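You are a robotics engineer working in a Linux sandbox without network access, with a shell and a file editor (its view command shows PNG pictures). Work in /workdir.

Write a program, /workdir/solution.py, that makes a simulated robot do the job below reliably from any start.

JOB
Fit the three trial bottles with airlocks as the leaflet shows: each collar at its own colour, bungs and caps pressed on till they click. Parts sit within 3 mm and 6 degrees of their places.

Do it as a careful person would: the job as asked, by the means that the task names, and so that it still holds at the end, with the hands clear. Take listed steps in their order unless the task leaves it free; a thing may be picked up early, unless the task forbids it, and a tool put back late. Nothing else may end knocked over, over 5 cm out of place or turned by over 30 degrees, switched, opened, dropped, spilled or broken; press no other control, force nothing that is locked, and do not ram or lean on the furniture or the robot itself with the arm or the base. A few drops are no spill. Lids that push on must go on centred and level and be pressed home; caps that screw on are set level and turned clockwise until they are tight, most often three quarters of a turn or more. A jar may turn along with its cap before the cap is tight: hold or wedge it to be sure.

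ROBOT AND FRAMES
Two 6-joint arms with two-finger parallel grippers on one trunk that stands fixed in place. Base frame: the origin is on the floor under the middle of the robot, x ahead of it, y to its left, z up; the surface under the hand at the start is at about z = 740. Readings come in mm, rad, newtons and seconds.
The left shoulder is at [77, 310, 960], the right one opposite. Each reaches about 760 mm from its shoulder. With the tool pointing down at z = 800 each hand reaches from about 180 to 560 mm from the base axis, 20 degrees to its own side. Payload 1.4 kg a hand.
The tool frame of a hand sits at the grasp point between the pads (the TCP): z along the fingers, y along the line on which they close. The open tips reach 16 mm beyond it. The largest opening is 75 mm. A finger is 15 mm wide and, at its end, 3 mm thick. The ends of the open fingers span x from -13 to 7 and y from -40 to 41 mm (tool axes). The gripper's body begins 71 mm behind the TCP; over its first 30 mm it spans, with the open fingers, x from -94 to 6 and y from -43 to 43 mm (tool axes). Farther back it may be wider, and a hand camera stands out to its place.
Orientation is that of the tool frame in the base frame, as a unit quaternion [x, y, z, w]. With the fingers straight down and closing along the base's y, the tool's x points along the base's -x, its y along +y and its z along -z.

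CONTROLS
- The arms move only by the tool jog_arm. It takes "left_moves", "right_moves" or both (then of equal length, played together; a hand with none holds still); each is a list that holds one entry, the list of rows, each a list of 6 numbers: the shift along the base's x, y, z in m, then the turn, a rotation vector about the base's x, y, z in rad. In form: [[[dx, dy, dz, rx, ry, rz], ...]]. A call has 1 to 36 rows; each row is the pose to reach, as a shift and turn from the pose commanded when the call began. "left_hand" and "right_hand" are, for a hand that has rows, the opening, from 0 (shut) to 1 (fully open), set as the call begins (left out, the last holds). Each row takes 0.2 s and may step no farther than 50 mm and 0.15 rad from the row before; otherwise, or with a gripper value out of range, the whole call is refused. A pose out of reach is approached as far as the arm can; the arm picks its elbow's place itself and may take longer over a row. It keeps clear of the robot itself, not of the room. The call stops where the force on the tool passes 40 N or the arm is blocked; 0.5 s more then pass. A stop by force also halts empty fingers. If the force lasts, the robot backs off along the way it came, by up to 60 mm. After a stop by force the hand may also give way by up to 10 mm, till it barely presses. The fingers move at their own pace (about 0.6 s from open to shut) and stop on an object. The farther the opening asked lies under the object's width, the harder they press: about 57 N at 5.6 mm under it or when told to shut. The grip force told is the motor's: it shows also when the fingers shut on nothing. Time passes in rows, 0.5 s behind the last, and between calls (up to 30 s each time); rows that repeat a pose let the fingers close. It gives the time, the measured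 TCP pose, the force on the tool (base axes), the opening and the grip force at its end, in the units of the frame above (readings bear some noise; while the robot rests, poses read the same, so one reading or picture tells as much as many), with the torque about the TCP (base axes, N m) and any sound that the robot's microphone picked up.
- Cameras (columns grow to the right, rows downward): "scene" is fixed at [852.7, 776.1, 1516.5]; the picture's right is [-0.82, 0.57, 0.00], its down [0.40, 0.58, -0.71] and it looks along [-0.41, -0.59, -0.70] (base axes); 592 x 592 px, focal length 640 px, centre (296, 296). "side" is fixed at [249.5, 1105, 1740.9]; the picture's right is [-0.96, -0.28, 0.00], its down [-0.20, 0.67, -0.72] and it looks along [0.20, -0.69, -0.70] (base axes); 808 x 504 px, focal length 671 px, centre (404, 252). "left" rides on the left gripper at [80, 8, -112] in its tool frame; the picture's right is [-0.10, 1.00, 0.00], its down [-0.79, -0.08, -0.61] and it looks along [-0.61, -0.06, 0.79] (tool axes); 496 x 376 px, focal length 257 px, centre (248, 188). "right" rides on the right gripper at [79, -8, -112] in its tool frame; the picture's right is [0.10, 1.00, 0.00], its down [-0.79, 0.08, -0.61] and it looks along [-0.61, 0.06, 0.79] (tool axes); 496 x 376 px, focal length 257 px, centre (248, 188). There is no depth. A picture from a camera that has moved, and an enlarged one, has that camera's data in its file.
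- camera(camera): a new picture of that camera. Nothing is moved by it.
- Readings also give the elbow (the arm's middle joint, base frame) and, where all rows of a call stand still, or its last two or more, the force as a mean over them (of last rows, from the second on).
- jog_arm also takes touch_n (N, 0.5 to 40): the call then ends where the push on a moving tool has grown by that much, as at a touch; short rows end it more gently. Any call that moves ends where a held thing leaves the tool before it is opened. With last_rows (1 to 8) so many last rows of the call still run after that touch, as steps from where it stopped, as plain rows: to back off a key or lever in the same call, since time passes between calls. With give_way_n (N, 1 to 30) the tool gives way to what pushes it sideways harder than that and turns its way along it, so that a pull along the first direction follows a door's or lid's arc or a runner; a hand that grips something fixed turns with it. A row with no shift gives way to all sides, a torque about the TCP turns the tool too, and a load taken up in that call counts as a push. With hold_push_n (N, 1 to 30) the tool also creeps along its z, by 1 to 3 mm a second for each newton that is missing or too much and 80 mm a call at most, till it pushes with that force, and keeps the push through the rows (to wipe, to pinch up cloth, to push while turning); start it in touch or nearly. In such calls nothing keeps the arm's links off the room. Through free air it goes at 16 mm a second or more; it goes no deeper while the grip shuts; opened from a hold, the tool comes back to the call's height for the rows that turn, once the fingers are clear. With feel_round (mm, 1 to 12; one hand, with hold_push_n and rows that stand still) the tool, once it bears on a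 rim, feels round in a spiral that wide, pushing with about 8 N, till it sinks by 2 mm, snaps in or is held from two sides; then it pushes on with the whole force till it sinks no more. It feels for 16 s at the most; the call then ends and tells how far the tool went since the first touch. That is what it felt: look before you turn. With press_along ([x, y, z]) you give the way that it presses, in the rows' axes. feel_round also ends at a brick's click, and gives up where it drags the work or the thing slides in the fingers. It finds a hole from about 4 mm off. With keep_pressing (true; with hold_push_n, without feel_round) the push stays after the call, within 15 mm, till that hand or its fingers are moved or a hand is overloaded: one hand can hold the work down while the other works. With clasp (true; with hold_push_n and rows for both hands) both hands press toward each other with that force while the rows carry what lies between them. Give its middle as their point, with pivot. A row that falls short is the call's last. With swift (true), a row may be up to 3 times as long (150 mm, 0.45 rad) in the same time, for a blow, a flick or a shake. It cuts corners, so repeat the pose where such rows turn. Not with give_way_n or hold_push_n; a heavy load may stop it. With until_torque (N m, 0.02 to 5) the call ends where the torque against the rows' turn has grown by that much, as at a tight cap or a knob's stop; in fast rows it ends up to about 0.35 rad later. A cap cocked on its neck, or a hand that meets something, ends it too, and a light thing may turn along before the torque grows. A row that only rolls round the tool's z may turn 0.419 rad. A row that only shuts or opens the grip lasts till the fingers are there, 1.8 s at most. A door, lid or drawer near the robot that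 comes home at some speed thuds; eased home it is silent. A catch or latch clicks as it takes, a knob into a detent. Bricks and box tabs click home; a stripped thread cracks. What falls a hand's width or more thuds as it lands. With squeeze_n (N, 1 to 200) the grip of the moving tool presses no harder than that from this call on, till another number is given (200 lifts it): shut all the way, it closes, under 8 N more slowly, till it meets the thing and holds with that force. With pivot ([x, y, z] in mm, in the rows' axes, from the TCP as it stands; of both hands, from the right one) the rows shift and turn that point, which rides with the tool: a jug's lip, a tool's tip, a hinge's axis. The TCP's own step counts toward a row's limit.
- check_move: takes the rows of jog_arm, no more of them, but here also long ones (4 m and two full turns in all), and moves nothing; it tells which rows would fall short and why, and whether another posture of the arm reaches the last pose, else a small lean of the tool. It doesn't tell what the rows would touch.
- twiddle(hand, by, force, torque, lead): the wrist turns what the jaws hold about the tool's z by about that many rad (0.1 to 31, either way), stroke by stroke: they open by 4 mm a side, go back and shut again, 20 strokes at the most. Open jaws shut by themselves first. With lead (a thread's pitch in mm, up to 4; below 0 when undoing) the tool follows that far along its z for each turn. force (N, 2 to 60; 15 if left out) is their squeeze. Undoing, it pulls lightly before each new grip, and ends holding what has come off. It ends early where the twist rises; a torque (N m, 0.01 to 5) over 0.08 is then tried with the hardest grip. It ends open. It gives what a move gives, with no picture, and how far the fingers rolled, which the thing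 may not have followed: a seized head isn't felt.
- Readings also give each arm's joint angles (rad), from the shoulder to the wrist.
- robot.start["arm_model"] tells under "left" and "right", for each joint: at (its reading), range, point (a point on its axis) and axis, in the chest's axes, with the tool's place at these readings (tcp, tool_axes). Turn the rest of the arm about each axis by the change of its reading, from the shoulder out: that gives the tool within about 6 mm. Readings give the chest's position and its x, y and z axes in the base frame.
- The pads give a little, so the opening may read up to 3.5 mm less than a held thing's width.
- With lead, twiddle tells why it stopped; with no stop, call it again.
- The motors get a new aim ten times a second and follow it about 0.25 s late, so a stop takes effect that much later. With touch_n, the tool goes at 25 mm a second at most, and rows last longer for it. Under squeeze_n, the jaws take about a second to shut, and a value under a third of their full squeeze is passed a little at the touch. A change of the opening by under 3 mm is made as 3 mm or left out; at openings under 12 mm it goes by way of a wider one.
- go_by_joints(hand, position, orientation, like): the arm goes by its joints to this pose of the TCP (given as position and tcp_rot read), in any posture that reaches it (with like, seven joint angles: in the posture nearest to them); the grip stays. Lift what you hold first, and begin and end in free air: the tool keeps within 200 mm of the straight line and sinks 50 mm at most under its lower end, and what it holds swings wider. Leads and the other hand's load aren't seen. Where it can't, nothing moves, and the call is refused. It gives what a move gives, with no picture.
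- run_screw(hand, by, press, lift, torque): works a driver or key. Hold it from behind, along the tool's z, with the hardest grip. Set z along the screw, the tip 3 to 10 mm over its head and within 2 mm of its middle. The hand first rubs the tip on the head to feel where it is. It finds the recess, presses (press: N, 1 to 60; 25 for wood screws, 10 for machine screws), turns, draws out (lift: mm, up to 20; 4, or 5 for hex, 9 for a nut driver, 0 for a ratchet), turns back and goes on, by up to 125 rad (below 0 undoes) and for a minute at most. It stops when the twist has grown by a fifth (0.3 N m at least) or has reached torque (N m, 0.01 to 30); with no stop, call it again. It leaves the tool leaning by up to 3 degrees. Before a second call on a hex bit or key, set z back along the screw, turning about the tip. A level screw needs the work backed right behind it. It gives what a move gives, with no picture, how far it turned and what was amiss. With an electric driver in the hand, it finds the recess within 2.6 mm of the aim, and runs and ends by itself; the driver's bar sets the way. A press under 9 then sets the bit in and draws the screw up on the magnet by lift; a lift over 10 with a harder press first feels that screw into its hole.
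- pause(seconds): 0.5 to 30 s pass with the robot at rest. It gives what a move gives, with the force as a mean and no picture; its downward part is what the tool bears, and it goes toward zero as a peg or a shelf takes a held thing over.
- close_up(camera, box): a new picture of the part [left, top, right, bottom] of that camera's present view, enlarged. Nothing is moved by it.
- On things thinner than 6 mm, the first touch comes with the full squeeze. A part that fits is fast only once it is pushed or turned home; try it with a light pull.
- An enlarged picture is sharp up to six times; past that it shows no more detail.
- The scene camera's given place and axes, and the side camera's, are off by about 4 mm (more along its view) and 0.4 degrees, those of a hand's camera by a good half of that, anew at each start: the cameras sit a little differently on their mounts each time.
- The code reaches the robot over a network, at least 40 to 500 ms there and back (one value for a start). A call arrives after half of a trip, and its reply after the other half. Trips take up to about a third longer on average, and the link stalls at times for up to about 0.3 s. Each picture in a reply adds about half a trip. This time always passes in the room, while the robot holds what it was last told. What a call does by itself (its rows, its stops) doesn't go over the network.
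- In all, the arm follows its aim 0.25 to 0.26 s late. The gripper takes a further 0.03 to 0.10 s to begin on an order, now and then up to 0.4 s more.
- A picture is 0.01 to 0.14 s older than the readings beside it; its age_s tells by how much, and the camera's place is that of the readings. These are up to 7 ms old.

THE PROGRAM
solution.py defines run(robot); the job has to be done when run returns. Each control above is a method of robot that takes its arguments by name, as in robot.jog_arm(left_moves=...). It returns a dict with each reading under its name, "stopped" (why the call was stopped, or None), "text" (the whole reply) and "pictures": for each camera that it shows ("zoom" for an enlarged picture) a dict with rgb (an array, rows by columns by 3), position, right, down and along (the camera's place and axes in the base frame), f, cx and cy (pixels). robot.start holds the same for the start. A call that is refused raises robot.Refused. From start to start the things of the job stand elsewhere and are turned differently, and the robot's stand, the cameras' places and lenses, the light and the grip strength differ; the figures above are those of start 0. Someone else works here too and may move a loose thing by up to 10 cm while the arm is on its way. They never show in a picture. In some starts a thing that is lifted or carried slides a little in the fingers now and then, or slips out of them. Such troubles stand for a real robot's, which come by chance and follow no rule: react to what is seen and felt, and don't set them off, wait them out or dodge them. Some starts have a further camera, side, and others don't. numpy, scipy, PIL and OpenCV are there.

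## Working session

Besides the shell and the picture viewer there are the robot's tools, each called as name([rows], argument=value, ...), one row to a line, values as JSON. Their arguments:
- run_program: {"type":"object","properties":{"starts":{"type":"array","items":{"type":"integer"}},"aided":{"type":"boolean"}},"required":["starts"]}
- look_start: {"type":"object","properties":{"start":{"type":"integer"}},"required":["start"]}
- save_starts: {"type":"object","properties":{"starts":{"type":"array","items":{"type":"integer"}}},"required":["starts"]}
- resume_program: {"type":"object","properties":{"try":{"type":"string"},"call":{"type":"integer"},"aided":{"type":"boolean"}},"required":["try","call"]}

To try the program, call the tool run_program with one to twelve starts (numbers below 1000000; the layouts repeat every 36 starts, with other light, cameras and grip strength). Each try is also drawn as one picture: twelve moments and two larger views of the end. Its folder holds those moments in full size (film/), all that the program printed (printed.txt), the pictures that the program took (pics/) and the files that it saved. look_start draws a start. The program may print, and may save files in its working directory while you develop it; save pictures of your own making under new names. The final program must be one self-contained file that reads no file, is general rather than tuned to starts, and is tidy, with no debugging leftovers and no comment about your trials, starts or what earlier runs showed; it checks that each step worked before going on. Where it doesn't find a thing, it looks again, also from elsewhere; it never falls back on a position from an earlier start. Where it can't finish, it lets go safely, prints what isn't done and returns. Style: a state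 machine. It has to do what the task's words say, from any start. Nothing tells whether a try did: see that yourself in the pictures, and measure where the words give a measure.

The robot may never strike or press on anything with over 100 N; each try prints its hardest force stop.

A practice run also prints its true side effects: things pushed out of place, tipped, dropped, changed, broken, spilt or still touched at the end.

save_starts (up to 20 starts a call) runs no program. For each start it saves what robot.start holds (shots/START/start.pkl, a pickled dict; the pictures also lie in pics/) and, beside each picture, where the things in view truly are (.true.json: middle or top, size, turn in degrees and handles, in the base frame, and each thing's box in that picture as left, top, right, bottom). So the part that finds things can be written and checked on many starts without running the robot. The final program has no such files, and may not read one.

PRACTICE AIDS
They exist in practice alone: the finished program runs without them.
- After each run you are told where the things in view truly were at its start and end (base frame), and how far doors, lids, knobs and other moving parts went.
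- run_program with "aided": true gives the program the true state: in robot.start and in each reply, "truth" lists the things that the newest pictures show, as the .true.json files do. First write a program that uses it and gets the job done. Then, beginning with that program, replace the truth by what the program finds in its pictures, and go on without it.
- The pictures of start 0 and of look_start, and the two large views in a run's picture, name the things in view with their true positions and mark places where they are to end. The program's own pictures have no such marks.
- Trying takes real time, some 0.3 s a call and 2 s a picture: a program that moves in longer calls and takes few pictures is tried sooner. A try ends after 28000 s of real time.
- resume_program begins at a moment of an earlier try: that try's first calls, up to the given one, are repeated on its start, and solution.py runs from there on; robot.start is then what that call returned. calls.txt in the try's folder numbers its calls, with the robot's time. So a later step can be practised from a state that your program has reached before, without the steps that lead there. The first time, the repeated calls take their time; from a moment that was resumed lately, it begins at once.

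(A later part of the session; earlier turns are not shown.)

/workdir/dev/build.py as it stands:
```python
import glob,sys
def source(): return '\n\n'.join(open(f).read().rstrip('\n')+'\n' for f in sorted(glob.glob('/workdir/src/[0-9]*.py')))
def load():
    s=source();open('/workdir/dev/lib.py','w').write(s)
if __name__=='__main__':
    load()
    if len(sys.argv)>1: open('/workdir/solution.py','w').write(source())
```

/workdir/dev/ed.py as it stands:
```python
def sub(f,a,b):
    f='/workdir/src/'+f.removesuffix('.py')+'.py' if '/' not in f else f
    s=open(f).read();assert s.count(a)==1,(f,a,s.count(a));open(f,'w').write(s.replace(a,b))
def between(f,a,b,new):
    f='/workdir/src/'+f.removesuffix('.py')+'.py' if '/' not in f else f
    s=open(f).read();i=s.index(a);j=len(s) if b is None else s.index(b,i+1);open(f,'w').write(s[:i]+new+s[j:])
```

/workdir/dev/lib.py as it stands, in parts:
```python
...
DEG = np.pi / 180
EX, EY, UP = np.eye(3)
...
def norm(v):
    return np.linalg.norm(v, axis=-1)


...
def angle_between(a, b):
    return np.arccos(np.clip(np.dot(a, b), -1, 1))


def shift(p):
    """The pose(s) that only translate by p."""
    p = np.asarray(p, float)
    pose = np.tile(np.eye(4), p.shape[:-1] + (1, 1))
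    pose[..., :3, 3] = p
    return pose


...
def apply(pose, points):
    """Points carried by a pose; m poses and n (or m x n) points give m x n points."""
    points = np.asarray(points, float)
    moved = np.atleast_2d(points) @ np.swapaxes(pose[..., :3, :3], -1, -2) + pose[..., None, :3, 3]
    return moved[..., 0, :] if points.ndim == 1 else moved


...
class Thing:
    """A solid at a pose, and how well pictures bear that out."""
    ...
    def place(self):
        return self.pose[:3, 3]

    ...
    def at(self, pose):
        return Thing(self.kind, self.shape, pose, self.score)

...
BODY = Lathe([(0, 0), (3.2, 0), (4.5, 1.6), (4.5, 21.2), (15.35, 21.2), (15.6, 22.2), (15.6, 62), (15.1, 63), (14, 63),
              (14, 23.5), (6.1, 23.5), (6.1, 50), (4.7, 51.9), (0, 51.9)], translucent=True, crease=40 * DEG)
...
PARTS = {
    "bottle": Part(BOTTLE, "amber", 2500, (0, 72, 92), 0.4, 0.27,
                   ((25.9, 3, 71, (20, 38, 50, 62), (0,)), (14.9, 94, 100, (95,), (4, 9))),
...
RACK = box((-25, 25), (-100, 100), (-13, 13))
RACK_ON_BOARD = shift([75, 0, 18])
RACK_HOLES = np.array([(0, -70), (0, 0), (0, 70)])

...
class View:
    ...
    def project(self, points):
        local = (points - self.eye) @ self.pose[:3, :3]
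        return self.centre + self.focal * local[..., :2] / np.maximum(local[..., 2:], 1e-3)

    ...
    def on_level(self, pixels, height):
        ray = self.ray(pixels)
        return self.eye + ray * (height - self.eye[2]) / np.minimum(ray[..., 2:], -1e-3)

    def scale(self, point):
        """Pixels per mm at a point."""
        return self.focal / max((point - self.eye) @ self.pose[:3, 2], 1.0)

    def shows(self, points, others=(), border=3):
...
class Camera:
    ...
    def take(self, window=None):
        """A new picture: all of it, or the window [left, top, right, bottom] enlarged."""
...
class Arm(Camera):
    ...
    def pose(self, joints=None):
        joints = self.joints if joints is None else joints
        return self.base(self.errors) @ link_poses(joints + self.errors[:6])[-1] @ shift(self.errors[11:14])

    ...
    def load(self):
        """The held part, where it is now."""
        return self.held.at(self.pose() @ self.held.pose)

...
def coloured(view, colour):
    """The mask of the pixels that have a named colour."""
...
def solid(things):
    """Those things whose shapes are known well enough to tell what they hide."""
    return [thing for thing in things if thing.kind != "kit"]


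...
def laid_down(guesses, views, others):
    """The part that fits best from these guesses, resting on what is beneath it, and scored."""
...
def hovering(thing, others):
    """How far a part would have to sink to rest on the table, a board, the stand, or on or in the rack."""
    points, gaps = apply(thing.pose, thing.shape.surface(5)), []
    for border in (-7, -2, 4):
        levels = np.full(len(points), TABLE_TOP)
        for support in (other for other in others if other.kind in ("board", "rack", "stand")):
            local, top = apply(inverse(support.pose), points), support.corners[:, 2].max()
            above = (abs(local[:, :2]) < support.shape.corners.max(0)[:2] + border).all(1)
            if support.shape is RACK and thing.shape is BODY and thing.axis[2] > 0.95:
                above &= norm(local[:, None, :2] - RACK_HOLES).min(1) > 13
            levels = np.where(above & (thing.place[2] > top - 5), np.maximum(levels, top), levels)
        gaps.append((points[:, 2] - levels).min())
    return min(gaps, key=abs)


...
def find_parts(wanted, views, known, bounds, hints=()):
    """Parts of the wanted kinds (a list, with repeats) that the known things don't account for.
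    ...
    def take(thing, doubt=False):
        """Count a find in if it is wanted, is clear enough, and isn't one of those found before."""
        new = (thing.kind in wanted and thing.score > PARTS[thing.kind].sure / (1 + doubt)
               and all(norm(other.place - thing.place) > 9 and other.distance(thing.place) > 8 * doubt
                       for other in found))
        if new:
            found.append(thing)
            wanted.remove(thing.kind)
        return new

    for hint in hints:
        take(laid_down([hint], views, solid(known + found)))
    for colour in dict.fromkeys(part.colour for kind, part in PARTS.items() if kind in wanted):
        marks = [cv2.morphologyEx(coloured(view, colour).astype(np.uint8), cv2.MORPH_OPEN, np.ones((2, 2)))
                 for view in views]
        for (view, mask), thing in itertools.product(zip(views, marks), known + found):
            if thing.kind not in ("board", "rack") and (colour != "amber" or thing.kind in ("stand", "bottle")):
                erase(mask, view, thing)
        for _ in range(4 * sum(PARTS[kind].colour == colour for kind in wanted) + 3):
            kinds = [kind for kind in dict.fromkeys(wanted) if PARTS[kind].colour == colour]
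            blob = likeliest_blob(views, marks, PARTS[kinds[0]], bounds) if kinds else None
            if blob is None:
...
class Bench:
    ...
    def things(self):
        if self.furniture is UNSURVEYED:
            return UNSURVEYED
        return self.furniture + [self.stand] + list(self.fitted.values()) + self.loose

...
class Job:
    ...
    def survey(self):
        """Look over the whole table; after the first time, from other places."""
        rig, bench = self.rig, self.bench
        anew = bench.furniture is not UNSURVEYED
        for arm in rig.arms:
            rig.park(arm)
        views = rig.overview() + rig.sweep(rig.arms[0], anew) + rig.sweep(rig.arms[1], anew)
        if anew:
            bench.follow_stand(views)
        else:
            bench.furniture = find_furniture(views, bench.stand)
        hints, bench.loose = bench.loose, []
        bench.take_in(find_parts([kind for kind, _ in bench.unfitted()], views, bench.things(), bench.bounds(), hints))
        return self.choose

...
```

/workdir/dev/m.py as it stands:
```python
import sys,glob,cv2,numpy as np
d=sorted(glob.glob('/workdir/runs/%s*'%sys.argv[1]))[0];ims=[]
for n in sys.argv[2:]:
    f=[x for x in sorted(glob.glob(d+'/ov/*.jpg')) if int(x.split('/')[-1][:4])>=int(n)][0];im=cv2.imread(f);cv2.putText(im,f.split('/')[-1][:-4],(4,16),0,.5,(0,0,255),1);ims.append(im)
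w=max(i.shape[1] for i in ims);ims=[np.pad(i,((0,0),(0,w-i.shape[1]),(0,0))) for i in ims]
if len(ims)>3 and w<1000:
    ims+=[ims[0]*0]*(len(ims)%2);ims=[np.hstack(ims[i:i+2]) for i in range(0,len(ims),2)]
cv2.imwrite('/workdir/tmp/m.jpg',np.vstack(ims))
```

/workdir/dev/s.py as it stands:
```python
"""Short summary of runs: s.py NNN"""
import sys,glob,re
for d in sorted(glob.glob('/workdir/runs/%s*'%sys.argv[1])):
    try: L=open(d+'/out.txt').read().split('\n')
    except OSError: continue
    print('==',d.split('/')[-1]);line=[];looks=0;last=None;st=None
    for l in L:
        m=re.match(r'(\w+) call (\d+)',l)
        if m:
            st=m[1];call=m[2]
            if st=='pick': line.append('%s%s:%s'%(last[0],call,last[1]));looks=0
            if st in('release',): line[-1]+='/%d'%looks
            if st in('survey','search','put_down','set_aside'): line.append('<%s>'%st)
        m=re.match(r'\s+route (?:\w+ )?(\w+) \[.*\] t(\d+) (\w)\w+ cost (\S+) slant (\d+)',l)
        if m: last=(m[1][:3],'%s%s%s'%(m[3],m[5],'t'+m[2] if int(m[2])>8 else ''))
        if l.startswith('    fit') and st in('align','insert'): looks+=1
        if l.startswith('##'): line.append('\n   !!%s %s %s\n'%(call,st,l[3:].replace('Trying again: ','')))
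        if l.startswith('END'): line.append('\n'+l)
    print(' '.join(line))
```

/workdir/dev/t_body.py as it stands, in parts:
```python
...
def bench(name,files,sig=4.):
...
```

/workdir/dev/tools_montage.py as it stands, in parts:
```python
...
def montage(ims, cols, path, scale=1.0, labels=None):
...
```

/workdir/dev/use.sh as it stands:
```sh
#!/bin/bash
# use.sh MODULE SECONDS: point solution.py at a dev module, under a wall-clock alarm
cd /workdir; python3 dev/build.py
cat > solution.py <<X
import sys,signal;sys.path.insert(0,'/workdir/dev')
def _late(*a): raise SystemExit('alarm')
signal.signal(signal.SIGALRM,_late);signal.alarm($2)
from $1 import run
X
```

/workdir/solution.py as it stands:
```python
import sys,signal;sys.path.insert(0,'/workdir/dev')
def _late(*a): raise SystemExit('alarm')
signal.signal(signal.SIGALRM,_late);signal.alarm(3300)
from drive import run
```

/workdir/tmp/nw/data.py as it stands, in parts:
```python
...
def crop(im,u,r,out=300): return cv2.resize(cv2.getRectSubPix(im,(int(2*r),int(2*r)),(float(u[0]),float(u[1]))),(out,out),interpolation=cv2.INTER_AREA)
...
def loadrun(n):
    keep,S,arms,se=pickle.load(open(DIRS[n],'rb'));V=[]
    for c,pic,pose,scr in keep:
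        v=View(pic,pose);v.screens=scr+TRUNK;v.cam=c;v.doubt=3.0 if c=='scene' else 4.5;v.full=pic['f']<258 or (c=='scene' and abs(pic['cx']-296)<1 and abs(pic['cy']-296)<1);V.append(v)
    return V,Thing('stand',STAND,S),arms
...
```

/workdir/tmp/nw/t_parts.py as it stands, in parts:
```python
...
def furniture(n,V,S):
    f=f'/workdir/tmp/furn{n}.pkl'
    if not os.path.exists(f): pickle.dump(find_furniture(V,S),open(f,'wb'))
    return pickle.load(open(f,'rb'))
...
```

```bash
cd /workdir/dev; cat > t_x.py <<'X'
from data import *
import lib
V,S,_=loadrun(8);F=pickle.load(open('/workdir/tmp/furn8.pkl','rb'));T=things(8)
th=Thing('body',BODY,F[2].pose@shift([0,0,13+31.5-21.2]));print(th.place)
O=solid(F+[S]);r=laid_down([th],V,O);print('hint',r.place,r.score,hovering(r,O))
for y in (-70,70):
    r=laid_down([th.at(th.pose@shift([0,y,0]))],V,O);print('empty',r.place,r.score,hovering(r,O))
ims=[]
for v in V:
    if v.shows(th.corners).mean()>.5:
        m=coloured(v,'clear');im=v.rgb.copy();im[m]=im[m]*.5+[127,0,127];u=v.project(th.place);ims.append(crop(im,u,100*v.scale(th.place),300))
montage(ims[:10],5,'/workdir/tmp/m.jpg',1)
rc=lib.recognise
def r(*a):
    t=rc(*a);print(a[1].cam,a[1].on_level(a[3],790).round(),'->',t.place.round(),'%.2f'%t.score,round(angle_between(t.axis,UP)/DEG));return t
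lib.recognise=r
P=pickle.load(open('/workdir/tmp/parts8.pkl','rb'))
find_parts(['body']*3,V,F+[S]+[p for p in P if p.kind in('bell','bung') or p.kind.endswith('collar') or p.kind=='bottle' and p.score>.4],([150,-420],[800,F[5].place[1]+60]))
X
timeout 500 python3 t_x.py
```

```text
[578.42 -98.36 786.3 ]
hint [579.09 -98.16 788.31] 0.33216923078463606 -19.23044084725882
empty [ 580.31 -168.45  784.59] 0.01710480135852151 -22.925876999035836
empty [576.66 -28.2  784.18] 0.025105821244923446 -23.463178687871732
hand [ 456. -223.  790.] -> [ 455. -226.  771.] 0.38 0
hand [ 499. -125.  790.] -> [ 504. -127.  781.] 0.30 0
hand [ 599. -106.  790.] -> [580. -98. 787.] 0.04 1
hand [401. -33. 790.] -> [427. -26. 768.] 0.13 66
hand [400. -34. 790.] -> [425. -28. 768.] 0.16 66
hand [406. -35. 790.] -> [421. -33. 760.] -0.01 1
hand [354. -88. 790.] -> [ 343. -109.  756.] 0.12 82
hand [ 407. -100.  790.] -> [ 423. -102.  761.] -0.03 1
hand [ 339. -108.  790.] -> [ 349. -113.  771.] 0.19 14
hand [582. -98. 790.] -> [581. -98. 765.] -0.36 176
hand [418. -94. 790.] -> [ 427. -100.  768.] 0.18 65
hand [398. -94. 790.] -> [ 425. -100.  768.] 0.17 66
hand [397. -37. 790.] -> [421. -33. 760.] 0.00 5
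hand [583. -98. 790.] -> [581. -99. 766.] -0.38 177
scene [578. -94. 790.] -> [581. -99. 766.] -0.39 177
```

View /workdir/tmp/m.jpg

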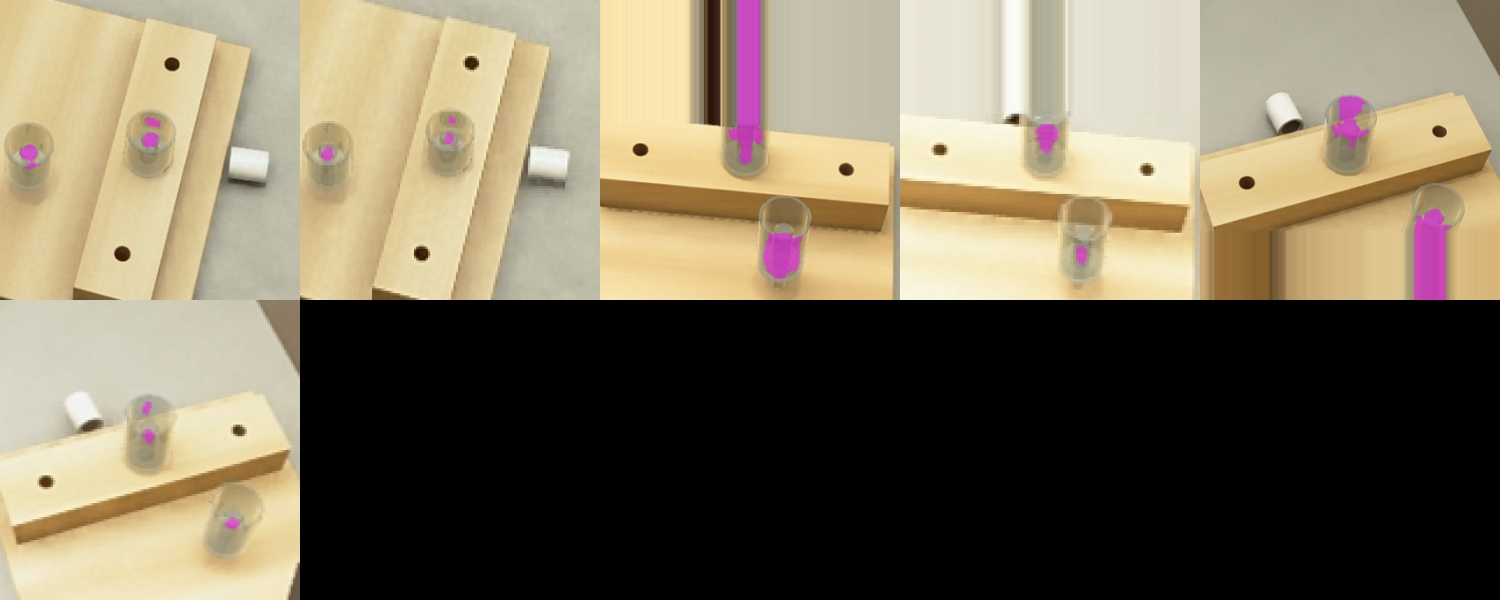

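```bash
cd /workdir/dev; cat > e.py <<'X'
from ed import *
sub('50_finding','support.shape is RACK and thing.shape is BODY and','(thing.kind, support.kind) == ("body", "rack") and')
sub('50_finding','norm(local[:, None, :2] - RACK_HOLES)','norm(local[:, None, :2] - RACK_SEATS[:, :2])')
sub('20_shapes','RACK_HOLES = np.array([(0, -70), (0, 0), (0, 70)])','RACK_SEATS = np.array([(0, y, 23) for y in (-70, 0, 70)])')
sub('80_job','''        hints, bench.loose = bench.loose, []
''','''        racked = [Thing("body", BODY, shift(place)) for place in apply(bench.furniture[2].pose, RACK_SEATS)]
        hints, bench.loose = bench.loose + racked, []
''')
sub('50_finding','''    for hint in hints:
        take(laid_down([hint], views, solid(known + found)))
''','''    for hint in hints:
        if hint.kind in wanted:
            take(laid_down([hint], views, solid(known + found)))
''')
X
python3 e.py; python3 build.py; timeout 500 python3 t_x.py; python3 m.py 045_start116 183; ls ../runs/045_start116/ov | sed -n 1,200p | grep -n "018[0-9]"
```

```text
[578.42 -98.36 786.3 ]
hint [579.4  -98.01 786.28] 0.3359078698647878 -0.2704971265061431
empty [ 580.07 -168.44  786.31] 0.00844835884231065 -0.29143738525203844
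empty [577.33 -28.84 787.8 ] 0.01771681503647947 0.06777532669718767
hand [ 456. -223.  790.] -> [ 455. -226.  771.] 0.38 0
hand [ 499. -125.  790.] -> [ 504. -127.  781.] 0.30 0
hand [ 599. -106.  790.] -> [579. -98. 786.] 0.32 1
53:0183_approach_bottle.jpg
54:0183_approach_bottle.pkl
55:0183_approach_bottle.tru
```

View /workdir/tmp/m.jpg

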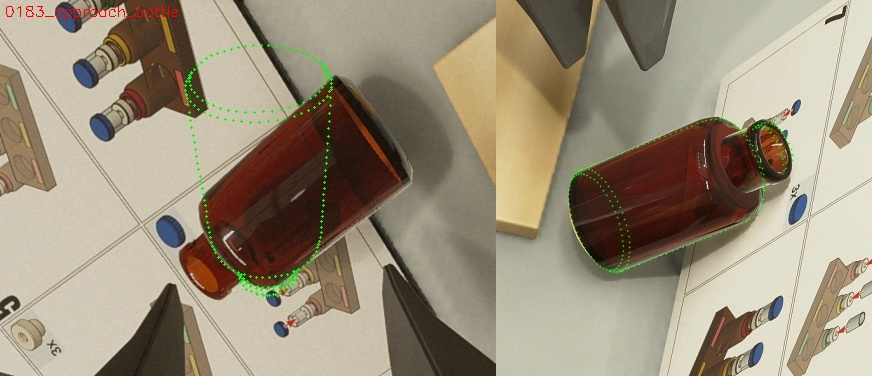

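```bash
cd /workdir/dev; cat > e.py <<'X'
from ed import *
sub('20_shapes','"amber", 2500, (0, 72, 92), 0.4, 0.27,','"amber", 2500, (0, 48, 70, 92), 0.4, 0.32,')
X
python3 e.py; python3 build.py; grep -h "approach call" -A1 ../runs/04[0-5]*/out.txt | grep -o "fit [0-9]* v. bottle m[0-9.]*" | awk '{print $5}' | sort | head -12 | tr '\n' ' '; (timeout 560 python3 t_parts.py 8 31 > ../tmp/a.txt &) ; timeout 560 python3 t_parts.py 9 3 | cut -c1-500; sleep 20; cut -c1-500 ../tmp/a.txt
```

```text
m0.12 m0.28 m0.34 m0.35 m0.35 m0.36 m0.39 m0.40 m0.42 m0.42 m0.43 m0.43 9 100.4s [39] 18
   bott 0.51; bott 0.53; bott 0.50; red  0.61; yell 0.66; gree 0.68 ![5. 4. 1.] 0/0; bung 0.61; bell 0.64; bell 0.66; bell 0.65; bung 0.63; bung 0.54 ?[454. 290. 760.] 120; body 0.45; body 0.41; body 0.37; cap 0.66 ?[ 348. -184.  746.] 0; cap 0.72 ?[ 440. -212.  756.] 0; cap 0.71
3 42.6s [22] 18
   bott 0.56 ![7. 2. 1.] 90/90; bott 0.54; bott 0.59; red  0.65; yell 0.67; gree 0.59; bung 0.56 ![5. 5. 1.] 0/0; bung 0.54; bung 0.53 ?[309. 341. 752.] 0; bell 0.62; bell 0.65; bell 0.54; body 0.40; body 0.41; body 0.36; cap 0.68 ?[ 411. -228.  756.] 2; cap 0.64; cap 0.70 ?[ 299. -245.  747.] 3
8 45.3s [22] 18
   bott 0.50; bott 0.63; bott 0.59; red  0.59; yell 0.63; gree 0.64; bell 0.58; bung 0.56; bung 0.56; bung 0.57 ?[381. 368. 763.] 0; bell 0.65; bell 0.69; body 0.38; body 0.30; body 0.32; cap 0.72; cap 0.72 ?[ 422. -100.  756.] 1; cap 0.73 ?[ 352. -107.  746.] 1
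31 59.3s [27] 18
   bott 0.57; bott 0.58; bott 0.58 ![ 2.  6. -1.] 68/67; red  0.60; yell 0.65; gree 0.59; bell 0.68; bell 0.67; bung 0.57; bung 0.61 ?[368. 267. 754.] 61; bell 0.72; bung 0.57; body 0.44; body 0.43; body 0.32; cap 0.69 ?[ 475. -207.  756.] 1; cap 0.75; cap 0.64 ?[ 362. -156.  746.] 1
```

```bash
cd /workdir; dev/use.sh drive 3300; grep -B4 -A4 "^## " runs/045_start121/out.txt | cut -c1-170; rm -rf runs/00* runs/01[0-5]*; df -h . | tail -1
```

```text
choose call 204 t=392 real=488 cpu=109
    route green collar [399.2 452.4 755.6] t0 left cost 1.8 slant 0 tilt 0 back 44 trim [0. 0. 0.] -> ('green collar', 'green')
approach call 204 t=392 real=490 cpu=110
    fit 208 v2 green collar m0.14/898 d [ 6.5 12.3  3.1  3.6 -2.7 -0.2]
## Trying again: the green collar is not where it was.
recover call 208 t=401 real=496 cpu=111
search call 208 t=401 real=496 cpu=111
    found 5 green collar [489 436 756] t1 0.67
choose call 215 t=413 real=505 cpu=113
--
    route bell [342.8   4.9 750.4] t89 right cost 12.3 slant 78 tilt 12 back 49 trim [0. 0. 0.] -> ('bell', 'red')
approach call 564 t=1005 real=1320 cpu=303
    fit 568 v2 bell m0.49/410 d [ 3.8  6.1  0.3  1.1 -7.8  1. ]
    fit 572 v2 bell m0.42/421 d [ 0.5  0.5 -1.9  5.1 -3.9  1.8]
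## Trying again: the bell is not where it was.
recover call 572 t=1034 real=1340 cpu=305
search call 572 t=1034 real=1340 cpu=305
    found 6 bell [344  12 750] t89 0.65
choose call 580 t=1045 real=1350 cpu=306
/dev/vda        252G   43G   39G  53% /
```

run_program(starts=[44,45,39,57,139,141], aided=true)

```text
start 44: the program ran to its end; ended at 1451 s after 801 calls; force stops 0; side effects: none; picture: runs/046_start44/film.png
truly, at the start (base frame, mm): trial bottle stand middle [430.0, 192.0, 755.0], turned 145.0 degrees; amber bottle middle [721.0, 587.0, 765.0], turned 107.0 degrees; red collar middle [480.0, 490.0, 755.0], turned -152.0 degrees; airlock body middle [583.0, -115.0, 785.0], turned -138.0 degrees; airlock bell middle [649.0, -92.0, 750.0], turned 101.0 degrees; amber bottle middle [691.0, 481.0, 766.0], turned 99.0 degrees; yellow collar middle [494.0, 362.0, 755.0], turned -91.0 degrees; airlock body middle [509.0, -143.0, 781.0], turned 156.0 degrees; airlock bell middle [433.0, -172.0, 763.0], turned 67.0 degrees; amber bottle middle [684.0, 329.0, 791.0], turned -162.0 degrees; green collar middle [553.0, 527.0, 755.0], turned -59.0 degrees; airlock body middle [459.0, -241.0, 771.0], turned 159.0 degrees; airlock bell middle [416.0, 11.0, 753.0], turned 175.0 degrees; bung middle [416.0, 519.0, 762.0], turned -91.0 degrees; airlock cap middle [428.0, -45.0, 755.0], turned -90.0 degrees; bung middle [395.0, 442.0, 762.0], turned -43.0 degrees
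truly, at the end (base frame, mm): trial bottle stand middle [430.0, 192.0, 755.0], turned 145.0 degrees; amber bottle middle [359.0, 237.0, 800.0], turned 34.0 degrees; red collar middle [497.0, 138.0, 835.0], turned 157.0 degrees; airlock body middle [496.0, 139.0, 872.0], turned -97.0 degrees; airlock bell middle [495.0, 140.0, 882.0], turned -151.0 degrees; amber bottle middle [428.0, 188.0, 800.0], turned -150.0 degrees; yellow collar middle [430.0, 188.0, 835.0], turned 159.0 degrees; airlock body middle [428.0, 188.0, 872.0], turned -179.0 degrees; airlock bell middle [427.0, 189.0, 882.0], turned 107.0 degrees; amber bottle middle [496.0, 139.0, 800.0], turned -142.0 degrees; green collar middle [359.0, 235.0, 835.0], turned -173.0 degrees; airlock body middle [359.0, 236.0, 872.0], turned -147.0 degrees; airlock bell middle [360.0, 237.0, 882.0], turned -161.0 degrees; bung middle [359.0, 237.0, 850.0], turned -142.0 degrees; airlock cap middle [428.0, 188.0, 901.0], turned -65.0 degrees; bung middle [496.0, 139.0, 850.0], turned -95.0 degrees
Trying again: the green collar is not where it was.

start 45: the program crashed; ended at 2642 s after 1394 calls; force stops 6, the hardest at 44 N; side effects: trial lock0 on the floor; trial lock1 on the floor; picture: runs/046_start45/film.png
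truly, at the start (base frame, mm): trial bottle stand middle [430.0, 143.0, 755.0], turned -80.0 degrees; amber bottle middle [700.0, 539.0, 765.0], turned 91.0 degrees; red collar middle [474.0, 474.0, 755.0], turned 2.0 degrees; airlock body middle [449.0, -107.0, 781.0], turned -176.0 degrees; airlock bell middle [661.0, -93.0, 750.0], turned 89.0 degrees; amber bottle middle [661.0, 454.0, 790.0], turned 140.0 degrees; yellow collar middle [536.0, 347.0, 755.0], turned -15.0 degrees; airlock body middle [507.0, -79.0, 766.0], turned -90.0 degrees; airlock bell middle [645.0, 19.0, 750.0], turned -31.0 degrees; amber bottle middle [710.0, 354.0, 783.0], turned 86.0 degrees; green collar middle [546.0, 540.0, 755.0], turned 73.0 degrees; airlock body middle [523.0, -173.0, 781.0], turned -1.0 degrees; airlock bell middle [649.0, -195.0, 753.0], turned -178.0 degrees; bung middle [421.0, 547.0, 762.0], turned 10.0 degrees; airlock cap middle [349.0, -33.0, 745.0], turned 140.0 degrees; bung middle [368.0, 423.0, 754.0], turned -58.0 degrees
truly, at the end (base frame, mm): trial bottle stand middle [430.0, 143.0, 755.0], turned -80.0 degrees; amber bottle middle [436.0, 143.0, 800.0], turned 138.0 degrees; red collar middle [420.0, 226.0, 835.0], turned -49.0 degrees; airlock body middle [58.0, -268.0, 16.0], turned 35.0 degrees; airlock bell middle [-35.0, 207.0, 56.0], turned -25.0 degrees; amber bottle middle [449.0, 61.0, 800.0], turned 89.0 degrees; yellow collar middle [436.0, 143.0, 835.0], turned -6.0 degrees; airlock body middle [476.0, -68.0, 16.0], turned -64.0 degrees; airlock bell middle [419.0, 228.0, 875.0], turned 85.0 degrees; amber bottle middle [419.0, 227.0, 800.0], turned 18.0 degrees; green collar middle [449.0, 61.0, 835.0], turned 7.0 degrees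; airlock body middle [449.0, 61.0, 872.0], turned 1.0 degrees; airlock bell middle [449.0, 62.0, 882.0], turned -178.0 degrees; bung middle [449.0, 61.0, 850.0], turned -54.0 degrees; airlock cap middle [417.0, 228.0, 885.0], turned 74.0 degrees; bung middle [419.0, 227.0, 850.0], turned 60.0 degrees
Trying again: the bung is not where it was.
Trying again: the bung is not in the grip.
Trying again: the bung is not where it was.
Trying again: the bung is not where it was.
Trying again: the bung did not click.
Trying again: the bung did not click.
Trying again: the bung did not click.
Trying again: the body sits askew.
Trying again: the bell sits askew.
Trying again: the bell is not in the grip.
Trying again: the bell is not where it was.
Trying again: the bell would not stay in place.
Trying again: the bell is not in the grip.
Trying again: the cap did not click.
Trying again: the cap did not click.
Trying again: the cap did not click.
Trying again: the cap is not in its seat.
Trying again: no body was found.
alarm

start 39: the program ran to its end; ended at 1595 s after 797 calls; force stops 0; side effects: none; picture: runs/046_start39/film.png
truly, at the start (base frame, mm): trial bottle stand middle [521.0, 99.0, 755.0], turned -123.0 degrees; amber bottle middle [690.0, 494.0, 765.0], turned -91.0 degrees; red collar middle [502.0, 355.0, 755.0], turned 127.0 degrees; airlock body middle [617.0, -205.0, 771.0], turned -98.0 degrees; airlock bell middle [604.0, -93.0, 753.0], turned 179.0 degrees; amber bottle middle [596.0, 387.0, 800.0], turned -143.0 degrees; yellow collar middle [504.0, 282.0, 755.0], turned 79.0 degrees; airlock body middle [454.0, -104.0, 781.0], turned -79.0 degrees; airlock bell middle [577.0, -149.0, 763.0], turned -135.0 degrees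; amber bottle middle [571.0, 304.0, 800.0], turned -90.0 degrees; green collar middle [510.0, 451.0, 755.0], turned -173.0 degrees; airlock body middle [612.0, -290.0, 771.0], turned 85.0 degrees; airlock bell middle [296.0, -110.0, 750.0], turned 86.0 degrees; bung middle [348.0, 514.0, 752.0], turned -100.0 degrees; airlock cap middle [348.0, -64.0, 755.0], turned 173.0 degrees; bung middle [355.0, 388.0, 752.0], turned 62.0 degrees
truly, at the end (base frame, mm): trial bottle stand middle [521.0, 99.0, 755.0], turned -123.0 degrees; amber bottle middle [524.0, 97.0, 800.0], turned -134.0 degrees; red collar middle [570.0, 166.0, 835.0], turned 108.0 degrees; airlock body middle [524.0, 97.0, 872.0], turned -58.0 degrees; airlock bell middle [477.0, 25.0, 882.0], turned -158.0 degrees; amber bottle middle [570.0, 166.0, 800.0], turned -179.0 degrees; yellow collar middle [524.0, 97.0, 835.0], turned 59.0 degrees; airlock body middle [570.0, 166.0, 872.0], turned -105.0 degrees; airlock bell middle [569.0, 166.0, 882.0], turned -77.0 degrees; amber bottle middle [478.0, 26.0, 800.0], turned -124.0 degrees; green collar middle [479.0, 26.0, 835.0], turned 137.0 degrees; airlock body middle [477.0, 26.0, 872.0], turned 126.0 degrees; airlock bell middle [523.0, 97.0, 882.0], turned -123.0 degrees; bung middle [478.0, 26.0, 850.0], turned -148.0 degrees; airlock cap middle [477.0, 26.0, 901.0], turned -160.0 degrees; bung middle [570.0, 166.0, 850.0], turned 12.0 degrees
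Trying again: the body is not where it was.

start 57: the program ran to its end; ended at 1495 s after 757 calls; force stops 0; side effects: none; picture: runs/046_start57/film.png
truly, at the start (base frame, mm): trial bottle stand middle [519.0, 103.0, 755.0], turned 27.0 degrees; amber bottle middle [646.0, 487.0, 790.0], turned 109.0 degrees; red collar middle [490.0, 381.0, 755.0], turned 135.0 degrees; airlock body middle [707.0, -268.0, 755.0], turned 85.0 degrees; airlock bell middle [432.0, -198.0, 763.0], turned -23.0 degrees; amber bottle middle [560.0, 376.0, 800.0], turned -96.0 degrees; yellow collar middle [455.0, 273.0, 755.0], turned 18.0 degrees; airlock body middle [535.0, -239.0, 781.0], turned 164.0 degrees; airlock bell middle [540.0, -190.0, 763.0], turned -75.0 degrees; amber bottle middle [667.0, 376.0, 790.0], turned 78.0 degrees; green collar middle [483.0, 464.0, 755.0], turned -96.0 degrees; airlock body middle [626.0, -102.0, 781.0], turned 121.0 degrees; airlock bell middle [661.0, -201.0, 753.0], turned 92.0 degrees; bung middle [378.0, 534.0, 754.0], turned 95.0 degrees; airlock cap middle [379.0, -82.0, 754.0], turned 47.0 degrees; bung middle [415.0, 401.0, 762.0], turned 139.0 degrees
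truly, at the end (base frame, mm): trial bottle stand middle [519.0, 103.0, 755.0], turned 27.0 degrees; amber bottle middle [593.0, 145.0, 800.0], turned 75.0 degrees; red collar middle [443.0, 68.0, 835.0], turned 85.0 degrees; airlock body middle [593.0, 144.0, 872.0], turned 57.0 degrees; airlock bell middle [443.0, 68.0, 882.0], turned 5.0 degrees; amber bottle middle [443.0, 68.0, 800.0], turned -145.0 degrees; yellow collar middle [517.0, 106.0, 835.0], turned -1.0 degrees; airlock body middle [518.0, 106.0, 872.0], turned -170.0 degrees; airlock bell middle [593.0, 144.0, 882.0], turned -35.0 degrees; amber bottle middle [517.0, 106.0, 800.0], turned 15.0 degrees; green collar middle [593.0, 145.0, 835.0], turned -130.0 degrees; airlock body middle [443.0, 67.0, 872.0], turned 147.0 degrees; airlock bell middle [518.0, 105.0, 882.0], turned 120.0 degrees; bung middle [593.0, 145.0, 850.0], turned -7.0 degrees; airlock cap middle [443.0, 67.0, 901.0], turned 155.0 degrees; bung middle [443.0, 68.0, 850.0], turned 91.0 degrees

start 139: the program ran to its end; ended at 1693 s after 860 calls; force stops 0; side effects: none; picture: runs/046_start139/film.png
truly, at the start (base frame, mm): trial bottle stand middle [527.0, 59.0, 755.0], turned -159.0 degrees; amber bottle middle [569.0, 489.0, 800.0], turned 21.0 degrees; red collar middle [472.0, 400.0, 755.0], turned -90.0 degrees; airlock body middle [674.0, -208.0, 781.0], turned -163.0 degrees; airlock bell middle [451.0, -44.0, 750.0], turned -164.0 degrees; amber bottle middle [547.0, 345.0, 800.0], turned 13.0 degrees; yellow collar middle [471.0, 320.0, 755.0], turned -90.0 degrees; airlock body middle [719.0, -127.0, 755.0], turned -88.0 degrees; airlock bell middle [551.0, -283.0, 763.0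], turned -112.0 degrees; amber bottle middle [679.0, 312.0, 782.0], turned -27.0 degrees; green collar middle [485.0, 469.0, 755.0], turned -76.0 degrees; airlock body middle [412.0, -235.0, 771.0], turned 120.0 degrees; airlock bell middle [566.0, -74.0, 763.0], turned 43.0 degrees; bung middle [333.0, 512.0, 754.0], turned -26.0 degrees; airlock cap middle [506.0, -117.0, 755.0], turned 128.0 degrees; bung middle [353.0, 342.0, 762.0], turned -53.0 degrees
truly, at the end (base frame, mm): trial bottle stand middle [527.0, 59.0, 755.0], turned -159.0 degrees; amber bottle middle [530.0, 55.0, 800.0], turned -18.0 degrees; red collar middle [609.0, 84.0, 835.0], turned -132.0 degrees; airlock body middle [530.0, 55.0, 872.0], turned -144.0 degrees; airlock bell middle [609.0, 84.0, 882.0], turned 132.0 degrees; amber bottle middle [450.0, 25.0, 800.0], turned -28.0 degrees; yellow collar middle [530.0, 54.0, 835.0], turned -110.0 degrees; airlock body middle [609.0, 84.0, 872.0], turned -98.0 degrees; airlock bell middle [450.0, 25.0, 882.0], turned -77.0 degrees; amber bottle middle [609.0, 84.0, 800.0], turned -55.0 degrees; green collar middle [450.0, 26.0, 835.0], turned -131.0 degrees; airlock body middle [450.0, 25.0, 872.0], turned 140.0 degrees; airlock bell middle [531.0, 55.0, 882.0], turned 75.0 degrees; bung middle [609.0, 84.0, 850.0], turned 33.0 degrees; airlock cap middle [530.0, 55.0, 901.0], turned 132.0 degrees; bung middle [450.0, 25.0, 850.0], turned -123.0 degrees
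Trying again: the bottle slipped out of the grip.
Trying again: the bung sits badly in the grip.

start 141: the program ran to its end; ended at 1485 s after 764 calls; force stops 0; side effects: none; picture: runs/046_start141/film.png
truly, at the start (base frame, mm): trial bottle stand middle [290.0, 218.0, 755.0], turned 165.0 degrees; amber bottle middle [380.0, 594.0, 800.0], turned 0.0 degrees; red collar middle [320.0, 502.0, 755.0], turned -62.0 degrees; airlock body middle [500.0, -179.0, 771.0], turned -131.0 degrees; airlock bell middle [435.0, -182.0, 753.0], turned 16.0 degrees; amber bottle middle [534.0, 478.0, 765.0], turned 101.0 degrees; yellow collar middle [326.0, 432.0, 755.0], turned 87.0 degrees; airlock body middle [520.0, -60.0, 771.0], turned -101.0 degrees; airlock bell middle [203.0, -17.0, 753.0], turned 142.0 degrees; amber bottle middle [527.0, 426.0, 785.0], turned 171.0 degrees; green collar middle [302.0, 609.0, 755.0], turned -54.0 degrees; airlock body middle [396.0, -8.0, 781.0], turned 176.0 degrees; airlock bell middle [492.0, 23.0, 763.0], turned 146.0 degrees; bung middle [182.0, 534.0, 754.0], turned 102.0 degrees; airlock cap middle [329.0, -41.0, 755.0], turned -107.0 degrees; bung middle [227.0, 456.0, 762.0], turned -96.0 degrees
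truly, at the end (base frame, mm): trial bottle stand middle [290.0, 218.0, 755.0], turned 165.0 degrees; amber bottle middle [371.0, 193.0, 800.0], turned -91.0 degrees; red collar middle [371.0, 192.0, 835.0], turned -123.0 degrees; airlock body middle [207.0, 236.0, 872.0], turned -74.0 degrees; airlock bell middle [207.0, 236.0, 882.0], turned 31.0 degrees; amber bottle middle [207.0, 235.0, 800.0], turned -129.0 degrees; yellow collar middle [291.0, 214.0, 835.0], turned 35.0 degrees; airlock body middle [289.0, 214.0, 872.0], turned -33.0 degrees; airlock bell middle [288.0, 214.0, 882.0], turned -114.0 degrees; amber bottle middle [289.0, 214.0, 800.0], turned -175.0 degrees; green collar middle [208.0, 235.0, 835.0], turned -114.0 degrees; airlock body middle [371.0, 193.0, 872.0], turned -152.0 degrees; airlock bell middle [371.0, 193.0, 882.0], turned 130.0 degrees; bung middle [207.0, 235.0, 850.0], turned 134.0 degrees; airlock cap middle [289.0, 214.0, 901.0], turned -77.0 degrees; bung middle [371.0, 193.0, 850.0], turned 156.0 degrees
```

```bash
cd /workdir/dev; python3 s.py 046_start45 | cut -c1-400; python3 s.py 046_start139 | cut -c1-600; grep -n "call [0-9]* t=" ../runs/046_start45/out.txt | grep -c .
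```

```text
== 046_start45
<survey> bot80:l35/4 bot108:l105t64 <put_down> bot129:l65t91/5 bot160:l131t89 <put_down> bot177:l65t91/9 col229:l0/4 col261:l0/4 col290:l23/5 bun323:l11/4 bun363:l53t61/4 
   !!396 approach the bung is not where it was.
 <search> bun412:l104t123 
   !!412 pick the bung is not in the grip.
 <search> <survey> 
   !!467 approach the bung is not where it was.
 <search> <survey> 
   !!517 approach the bung is not where it was.
 <search> bun532:l35t55/5 
   !!565 press the bung did not click.
 
   !!578 press the bung did not click.
 
   !!589 press the bung did not click.
 <survey> bod648:r35/4 bod684:l23/4 bod716:l65t88/5 
   !!742 check the body sits askew.
 bod754:l11/4 bel784:r35/3 bel812:r125t86 <put_down> bel832:l65t88/3 bel865:l90t89 <put_down> bel882:l65t93/3 
   !!905 check the bell sits askew.
 bel927:r105t179 
   !!927 pick the bell is not in the grip.
 <search> 
   !!941 approach the bell is not where it was.
 <search> <survey> 
   !!994 approach the bell would not stay in place.
 <search> bel1028:r78t67 
   !!1028 pick the bell is not in the grip.
 <search> <survey> bel1094:l78t89/4 cap1131:l11/3 
   !!1151 press the cap did not click.
 
   !!1167 press the cap did not click.
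 
   !!1183 press the cap did not click.
 <survey> cap1247:r35/3 cap1291:l23/5 
   !!1318 press the cap is not in its seat.
 <search> <survey> 
   !!1377 choose no body was found.
 <survey>
== 046_start139
<survey> bot85:l11 
   !!85 pick the bottle slipped out of the grip.
 <search> bot105:l11/4 bot135:l23/4 bot163:l105t66 <put_down> bot185:l65t92/4 col213:l23/4 col241:l23/5 col273:l35/4 bun302:l23/5 bun349:l35t62/3 bun388:l65t61 
   !!394 carry the bung sits badly in the grip.
 <set_aside> <put_down> bun407:l24t61 <put_down> bun425:l45/3 bod466:r23/6 bod509:r45/4 bod545:r130t89 <put_down> bod563:l65t91/4 bel599:r35/5 bel638:r45/3 bel669:l77t87 <put_down> bel687:l54t90/3 cap722:l23/6 cap776:l35/5 cap821:l45/4 
END fitted 18 hitches 0 real=1975 cpu=462
264
```

View /workdir/runs/046_start45/film.png

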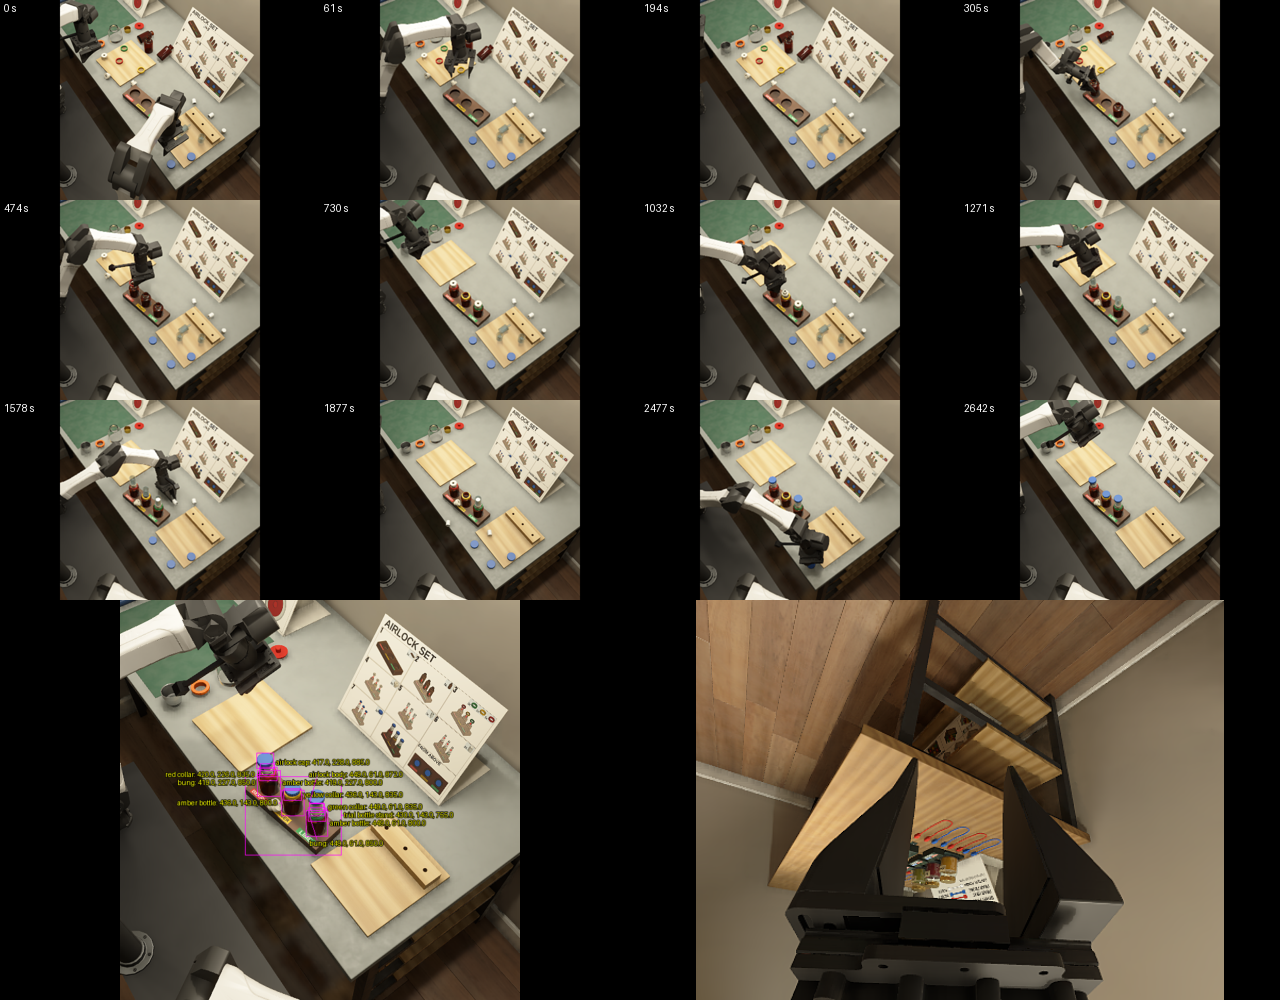

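```bash
cd /workdir/dev; awk '/choose call 39[0-9]/,/survey call 59/' ../runs/046_start45/out.txt | grep -v "jog " | cut -c1-210 | grep -v "^[a-z_]* call" | head -60; ls ../runs/046_start45/ov | grep jpg | awk -F_ '$1>=390 && $1<=600' | tr '\n' ' '; python3 m.py 046_start45 396 412 467 517 532 545 553
```

```text
    route bung [445.  302.8 770.5] t56 left cost 42.5 slant 24 tilt 32 back 54 trim [0. 0. 0.] -> ('bung', 'yellow')
    fit 400 v2 bung m0.34/544 d [ 0.6 -8.5 -3.9  8.2  1.  -1.8]
## Trying again: the bung is not where it was.
    found 6 bung [450 298 765] t122 0.57
    route bung [449.9 298.4 764.7] t122 left cost 20.9 slant 104 tilt 17 back 58 trim [0. 0. 0.] -> [ -0.7   0.7   0.  440.8 481.5 767. ]
    fit 412 v2 bung m0.52/431 d [-1.1  1.6 -4.1  0.3  0.1 -0.1]
    route bung [449.9 298.4 760.4] t123 left cost 22.5 slant 104 tilt 18 back 58 trim [ 1.1 -1.6 -0.2] -> [ -0.7   0.7   0.  440.8 481.5 767. ]
## Trying again: the bung is not in the grip.
    found 6 
    found 31 bell [664 -90 752] t82 0.62; bell [647  25 751] t85 0.56; bell [ 654 -191  753] t1 0.55; body [506 -77 766] t85 0.35; body [ 451 -104  782] t0 0.33; body [ 526 -170  782] t0 0.31; cap [ 444 -203  7
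    route bung [450.6 296.8 753. ] t3 left cost 40.4 slant 5 tilt 3 back 54 trim [0. 0. 0.] -> ('bung', 'yellow')
    fit 471 v2 bung m0.31/453 d [-0.2 -1.9  2.2 -2.1 14.9 -0.1]
## Trying again: the bung is not where it was.
    found 6 bung [449 295 754] t12 0.64
    found 30 bell [663 -92 751] t84 0.65; bell [647  24 751] t87 0.54; bell [ 653 -192  753] t1 0.62; body [506 -76 766] t87 0.35; body [ 453 -103  782] t0 0.33; body [ 526 -170  782] t0 0.35; cap [ 444 -203  7
    route bung [439.8 279.  781.4] t11 left cost 40.5 slant 6 tilt 11 back 54 trim [0. 0. 0.] -> ('bung', 'yellow')
    fit 521 v2 bung m0.23/518 d [-1.  13.  -8.4  2.7 -2.9  0.6]
## Trying again: the bung is not where it was.
    found 5 bung [450 286 754] t58 0.50
    route bung [450.  286.  754.4] t58 left cost 3.1 slant 35 tilt 24 back 54 trim [0. 0. 0.] -> ('bung', 'yellow')
    fit 532 v2 bung m0.46/397 d [ 1.9  1.1 -0.5  2.1  0.6 -0.8]
    route bung [450.  286.  754.5] t55 left cost 3.5 slant 35 tilt 22 back 57 trim [-1.9 -1.1  0.7] -> ('bung', 'yellow')
    regard 540 bung d [ 3.7 -0.3  6.   0.1 16.2 -0.1]
    regard 545 bung d [ -2.7   0.3  -6.6  -0.5 -18.3   0.4]
    fit 545 v2 bung m0.27/592 bottle m0.46/1185 rel [ 2.7  3.1 38.2] 17.3deg base [-1.3 -2.3  1.7]
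    regard 547 bung d [ 0.6  0.3 -2.3  0.1 -1.5  0. ]
    fit 553 v2 bung m0.22/650 bottle m0.49/1224 rel [-1.5  2.  29.3] 2.9deg base [-0.5 -2.4  0.9]
    regard 556 bung d [-1.7  0.  -0.1 -0.4 -5.8  0.1]
    fit 556 v2 bung m0.24/638 bottle m0.44/1182 rel [ 1.1 -1.3 19.5] 2.2deg base [ 0.7  0.9 -0.4]
    fit 559 v2 bung m0.22/641 bottle m0.47/1187 rel [ 0.2  1.2 19.7] 0.4deg base [-0.9 -1.6  0.2]
    fit 562 v2 bung m0.29/457 bottle m0.50/1082 rel [0.3 1.  2. ] 2.1deg base [-0.2  0.8  0.2]
    fit 570 v2 bung m0.50/667 bottle m0.59/982 rel [-1.1  1.6 -0.7] 0.9deg base [ 0.1 -1.  -0.4]
## Trying again: the bung did not click.
    fit 582 v2 bung m0.48/661 bottle m0.58/986 rel [-1.   1.7 -0.7] 0.8deg base [ 1.5 -0.8  0.8]
## Trying again: the bung did not click.
    fit 593 v2 bung m0.50/667 bottle m0.58/986 rel [-0.9  1.8 -1. ] 1.4deg base [ 1.2 -2.5  1.4]
## Trying again: the bung did not click.
    found 30 bell [663 -92 751] t85 0.67; bell [646  23 751] t85 0.51; bell [ 653 -192  753] t1 0.63; body [508 -77 766] t87 0.40; body [ 452 -104  782] t1 0.32; body [ 526 -171  782] t0 0.35; cap [ 446 -202  7
    route body [ 525.6 -170.8  781.7] t0 right cost 3.4 slant 35 tilt 36 back 67 trim [0. 0. 0.] -> ('body', 'green')
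    fit 648 v1 body m0.34/690 d [ 3.  -0.1  0.7 -0.8  0.4 -0. ]
    route body [ 525.6 -170.8  781.7] t0 right cost 4.1 slant 35 tilt 35 back 67 trim [-3.   0.1 -0.8] -> ('body', 'green')
    regard 656 body d [-1.2  0.1 -2.1 -0.2 -0.4  0.1]
    fit 661 v2 body m0.43/1052 bung m0.48/1650 rel [-4.2 -4.  40.7] 0.4deg base [ 0.2 -0.2  0.6] ERR [ 0.8 -0.   1. ] tilt 1
    fit 664 v2 body m0.43/1050 bung m0.45/1651 rel [-0.4  0.9 29.2] 1.1deg base [ 0.3 -1.8  0.2] ERR [ 0.6 -0.1  1.5] tilt 1
    fit 667 v2 body m0.45/959 bung m0.40/1610 rel [ 0.4  1.1 12.1] 1.0deg base [-0.6 -0.3  1. ] ERR [0.3 0.2 0.4] tilt 1
    fit 670 v2 body m0.41/913 bung m0.37/1506 rel [-0.   1.1  1.4] 1.0deg base [0.  0.  0.2] ERR [ 0.1  1.  -0.3] tilt 1
    fit 675 v2 body m0.44/1032 bung m0.42/1471 rel [ 0.3  0.9 -0.2] 1.2deg base [-0.8  0.8  1. ] ERR [0.1 0.8 0.1] tilt 0
    route body [ 451.8 -104.1  781.6] t1 left cost 1.8 slant 23 tilt 24 back 67 trim [0. 0. 0.] -> ('body', 'red')
    fit 680 v2 body m0.38/1360 d [-1.4 -5.4  0.3 -0.5  0.7 -0.4]
    fit 684 v2 body m0.41/1302 d [ 0.4 -3.  -2.5 -1.3 -0.3 -0. ]
    route body [ 451.8 -104.1  781.7] t0 left cost 2.5 slant 23 tilt 23 back 67 trim [1.  8.4 2.2] -> ('body', 'red')
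    regard 692 body d [-2.1 -0.4 -6.2  0.3 -5.2 -0.1]
    fit 697 v2 body m0.42/1119 bung m0.47/1667 rel [ 0.2  0.9 44.5] 0.7deg base [-0.1  0.1  1. ] ERR [ 0.3 -0.2  0.8] tilt 3
    fit 700 v2 body m0.39/1119 bung m0.47/1628 rel [ 0.8  0.7 29.2] 0.3deg base [-0.8 -0.   0.7] ERR [-0.   0.6  0.5] tilt 4
    fit 703 v2 body m0.38/1052 bung m0.47/1546 rel [ 1.9 -0.7 13.7] 0.1deg base [-0.   0.4 -0.7] ERR [0.7 0.5 1. ] tilt 3
    fit 706 v2 body m0.34/985 bung m0.45/1489 rel [ 1.4 -0.7  3.2] 0.9deg base [ 0.8 -0.8 -0.3] ERR [ 0.4 -0.6  0.5] tilt 3
    fit 711 v2 body m0.37/1166 bung m0.46/1434 rel [ 0.  -0.4  0.2] 1.4deg base [1.5 0.8 0.9] ERR [ 0.1 -0.4  0.5] tilt 0
    route body [507.6 -76.9 766. ] t87 left cost 8.8 slant 65 tilt 27 back 58 trim [0. 0. 0.] -> ('body', 'yellow')
    fit 716 v2 body m0.39/1307 d [ 3.1 -1.3 -1.5 -0.4 -0.7  0.6]
    route body [507.6 -76.9 765.8] t88 left cost 9.3 slant 65 tilt 27 back 58 trim [-3.1  1.3  1.3] -> ('body', 'yellow')
0391_press_bung.jpg 0400_approach_bung.jpg 0412_approach_bung.jpg 0471_approach_bung.jpg 0521_approach_bung.jpg 0532_approach_bung.jpg 0540_regard.jpg 0545_align_bung.jpg 0547_regard.jpg 0553_align_bung.jpg 0556_align_bung.jpg 0559_align_bung.jpg 0562_insert_bung.jpg 0570_press_bung.jpg 0582_press_bung.jpg 0593_press_bung.jpg 
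```

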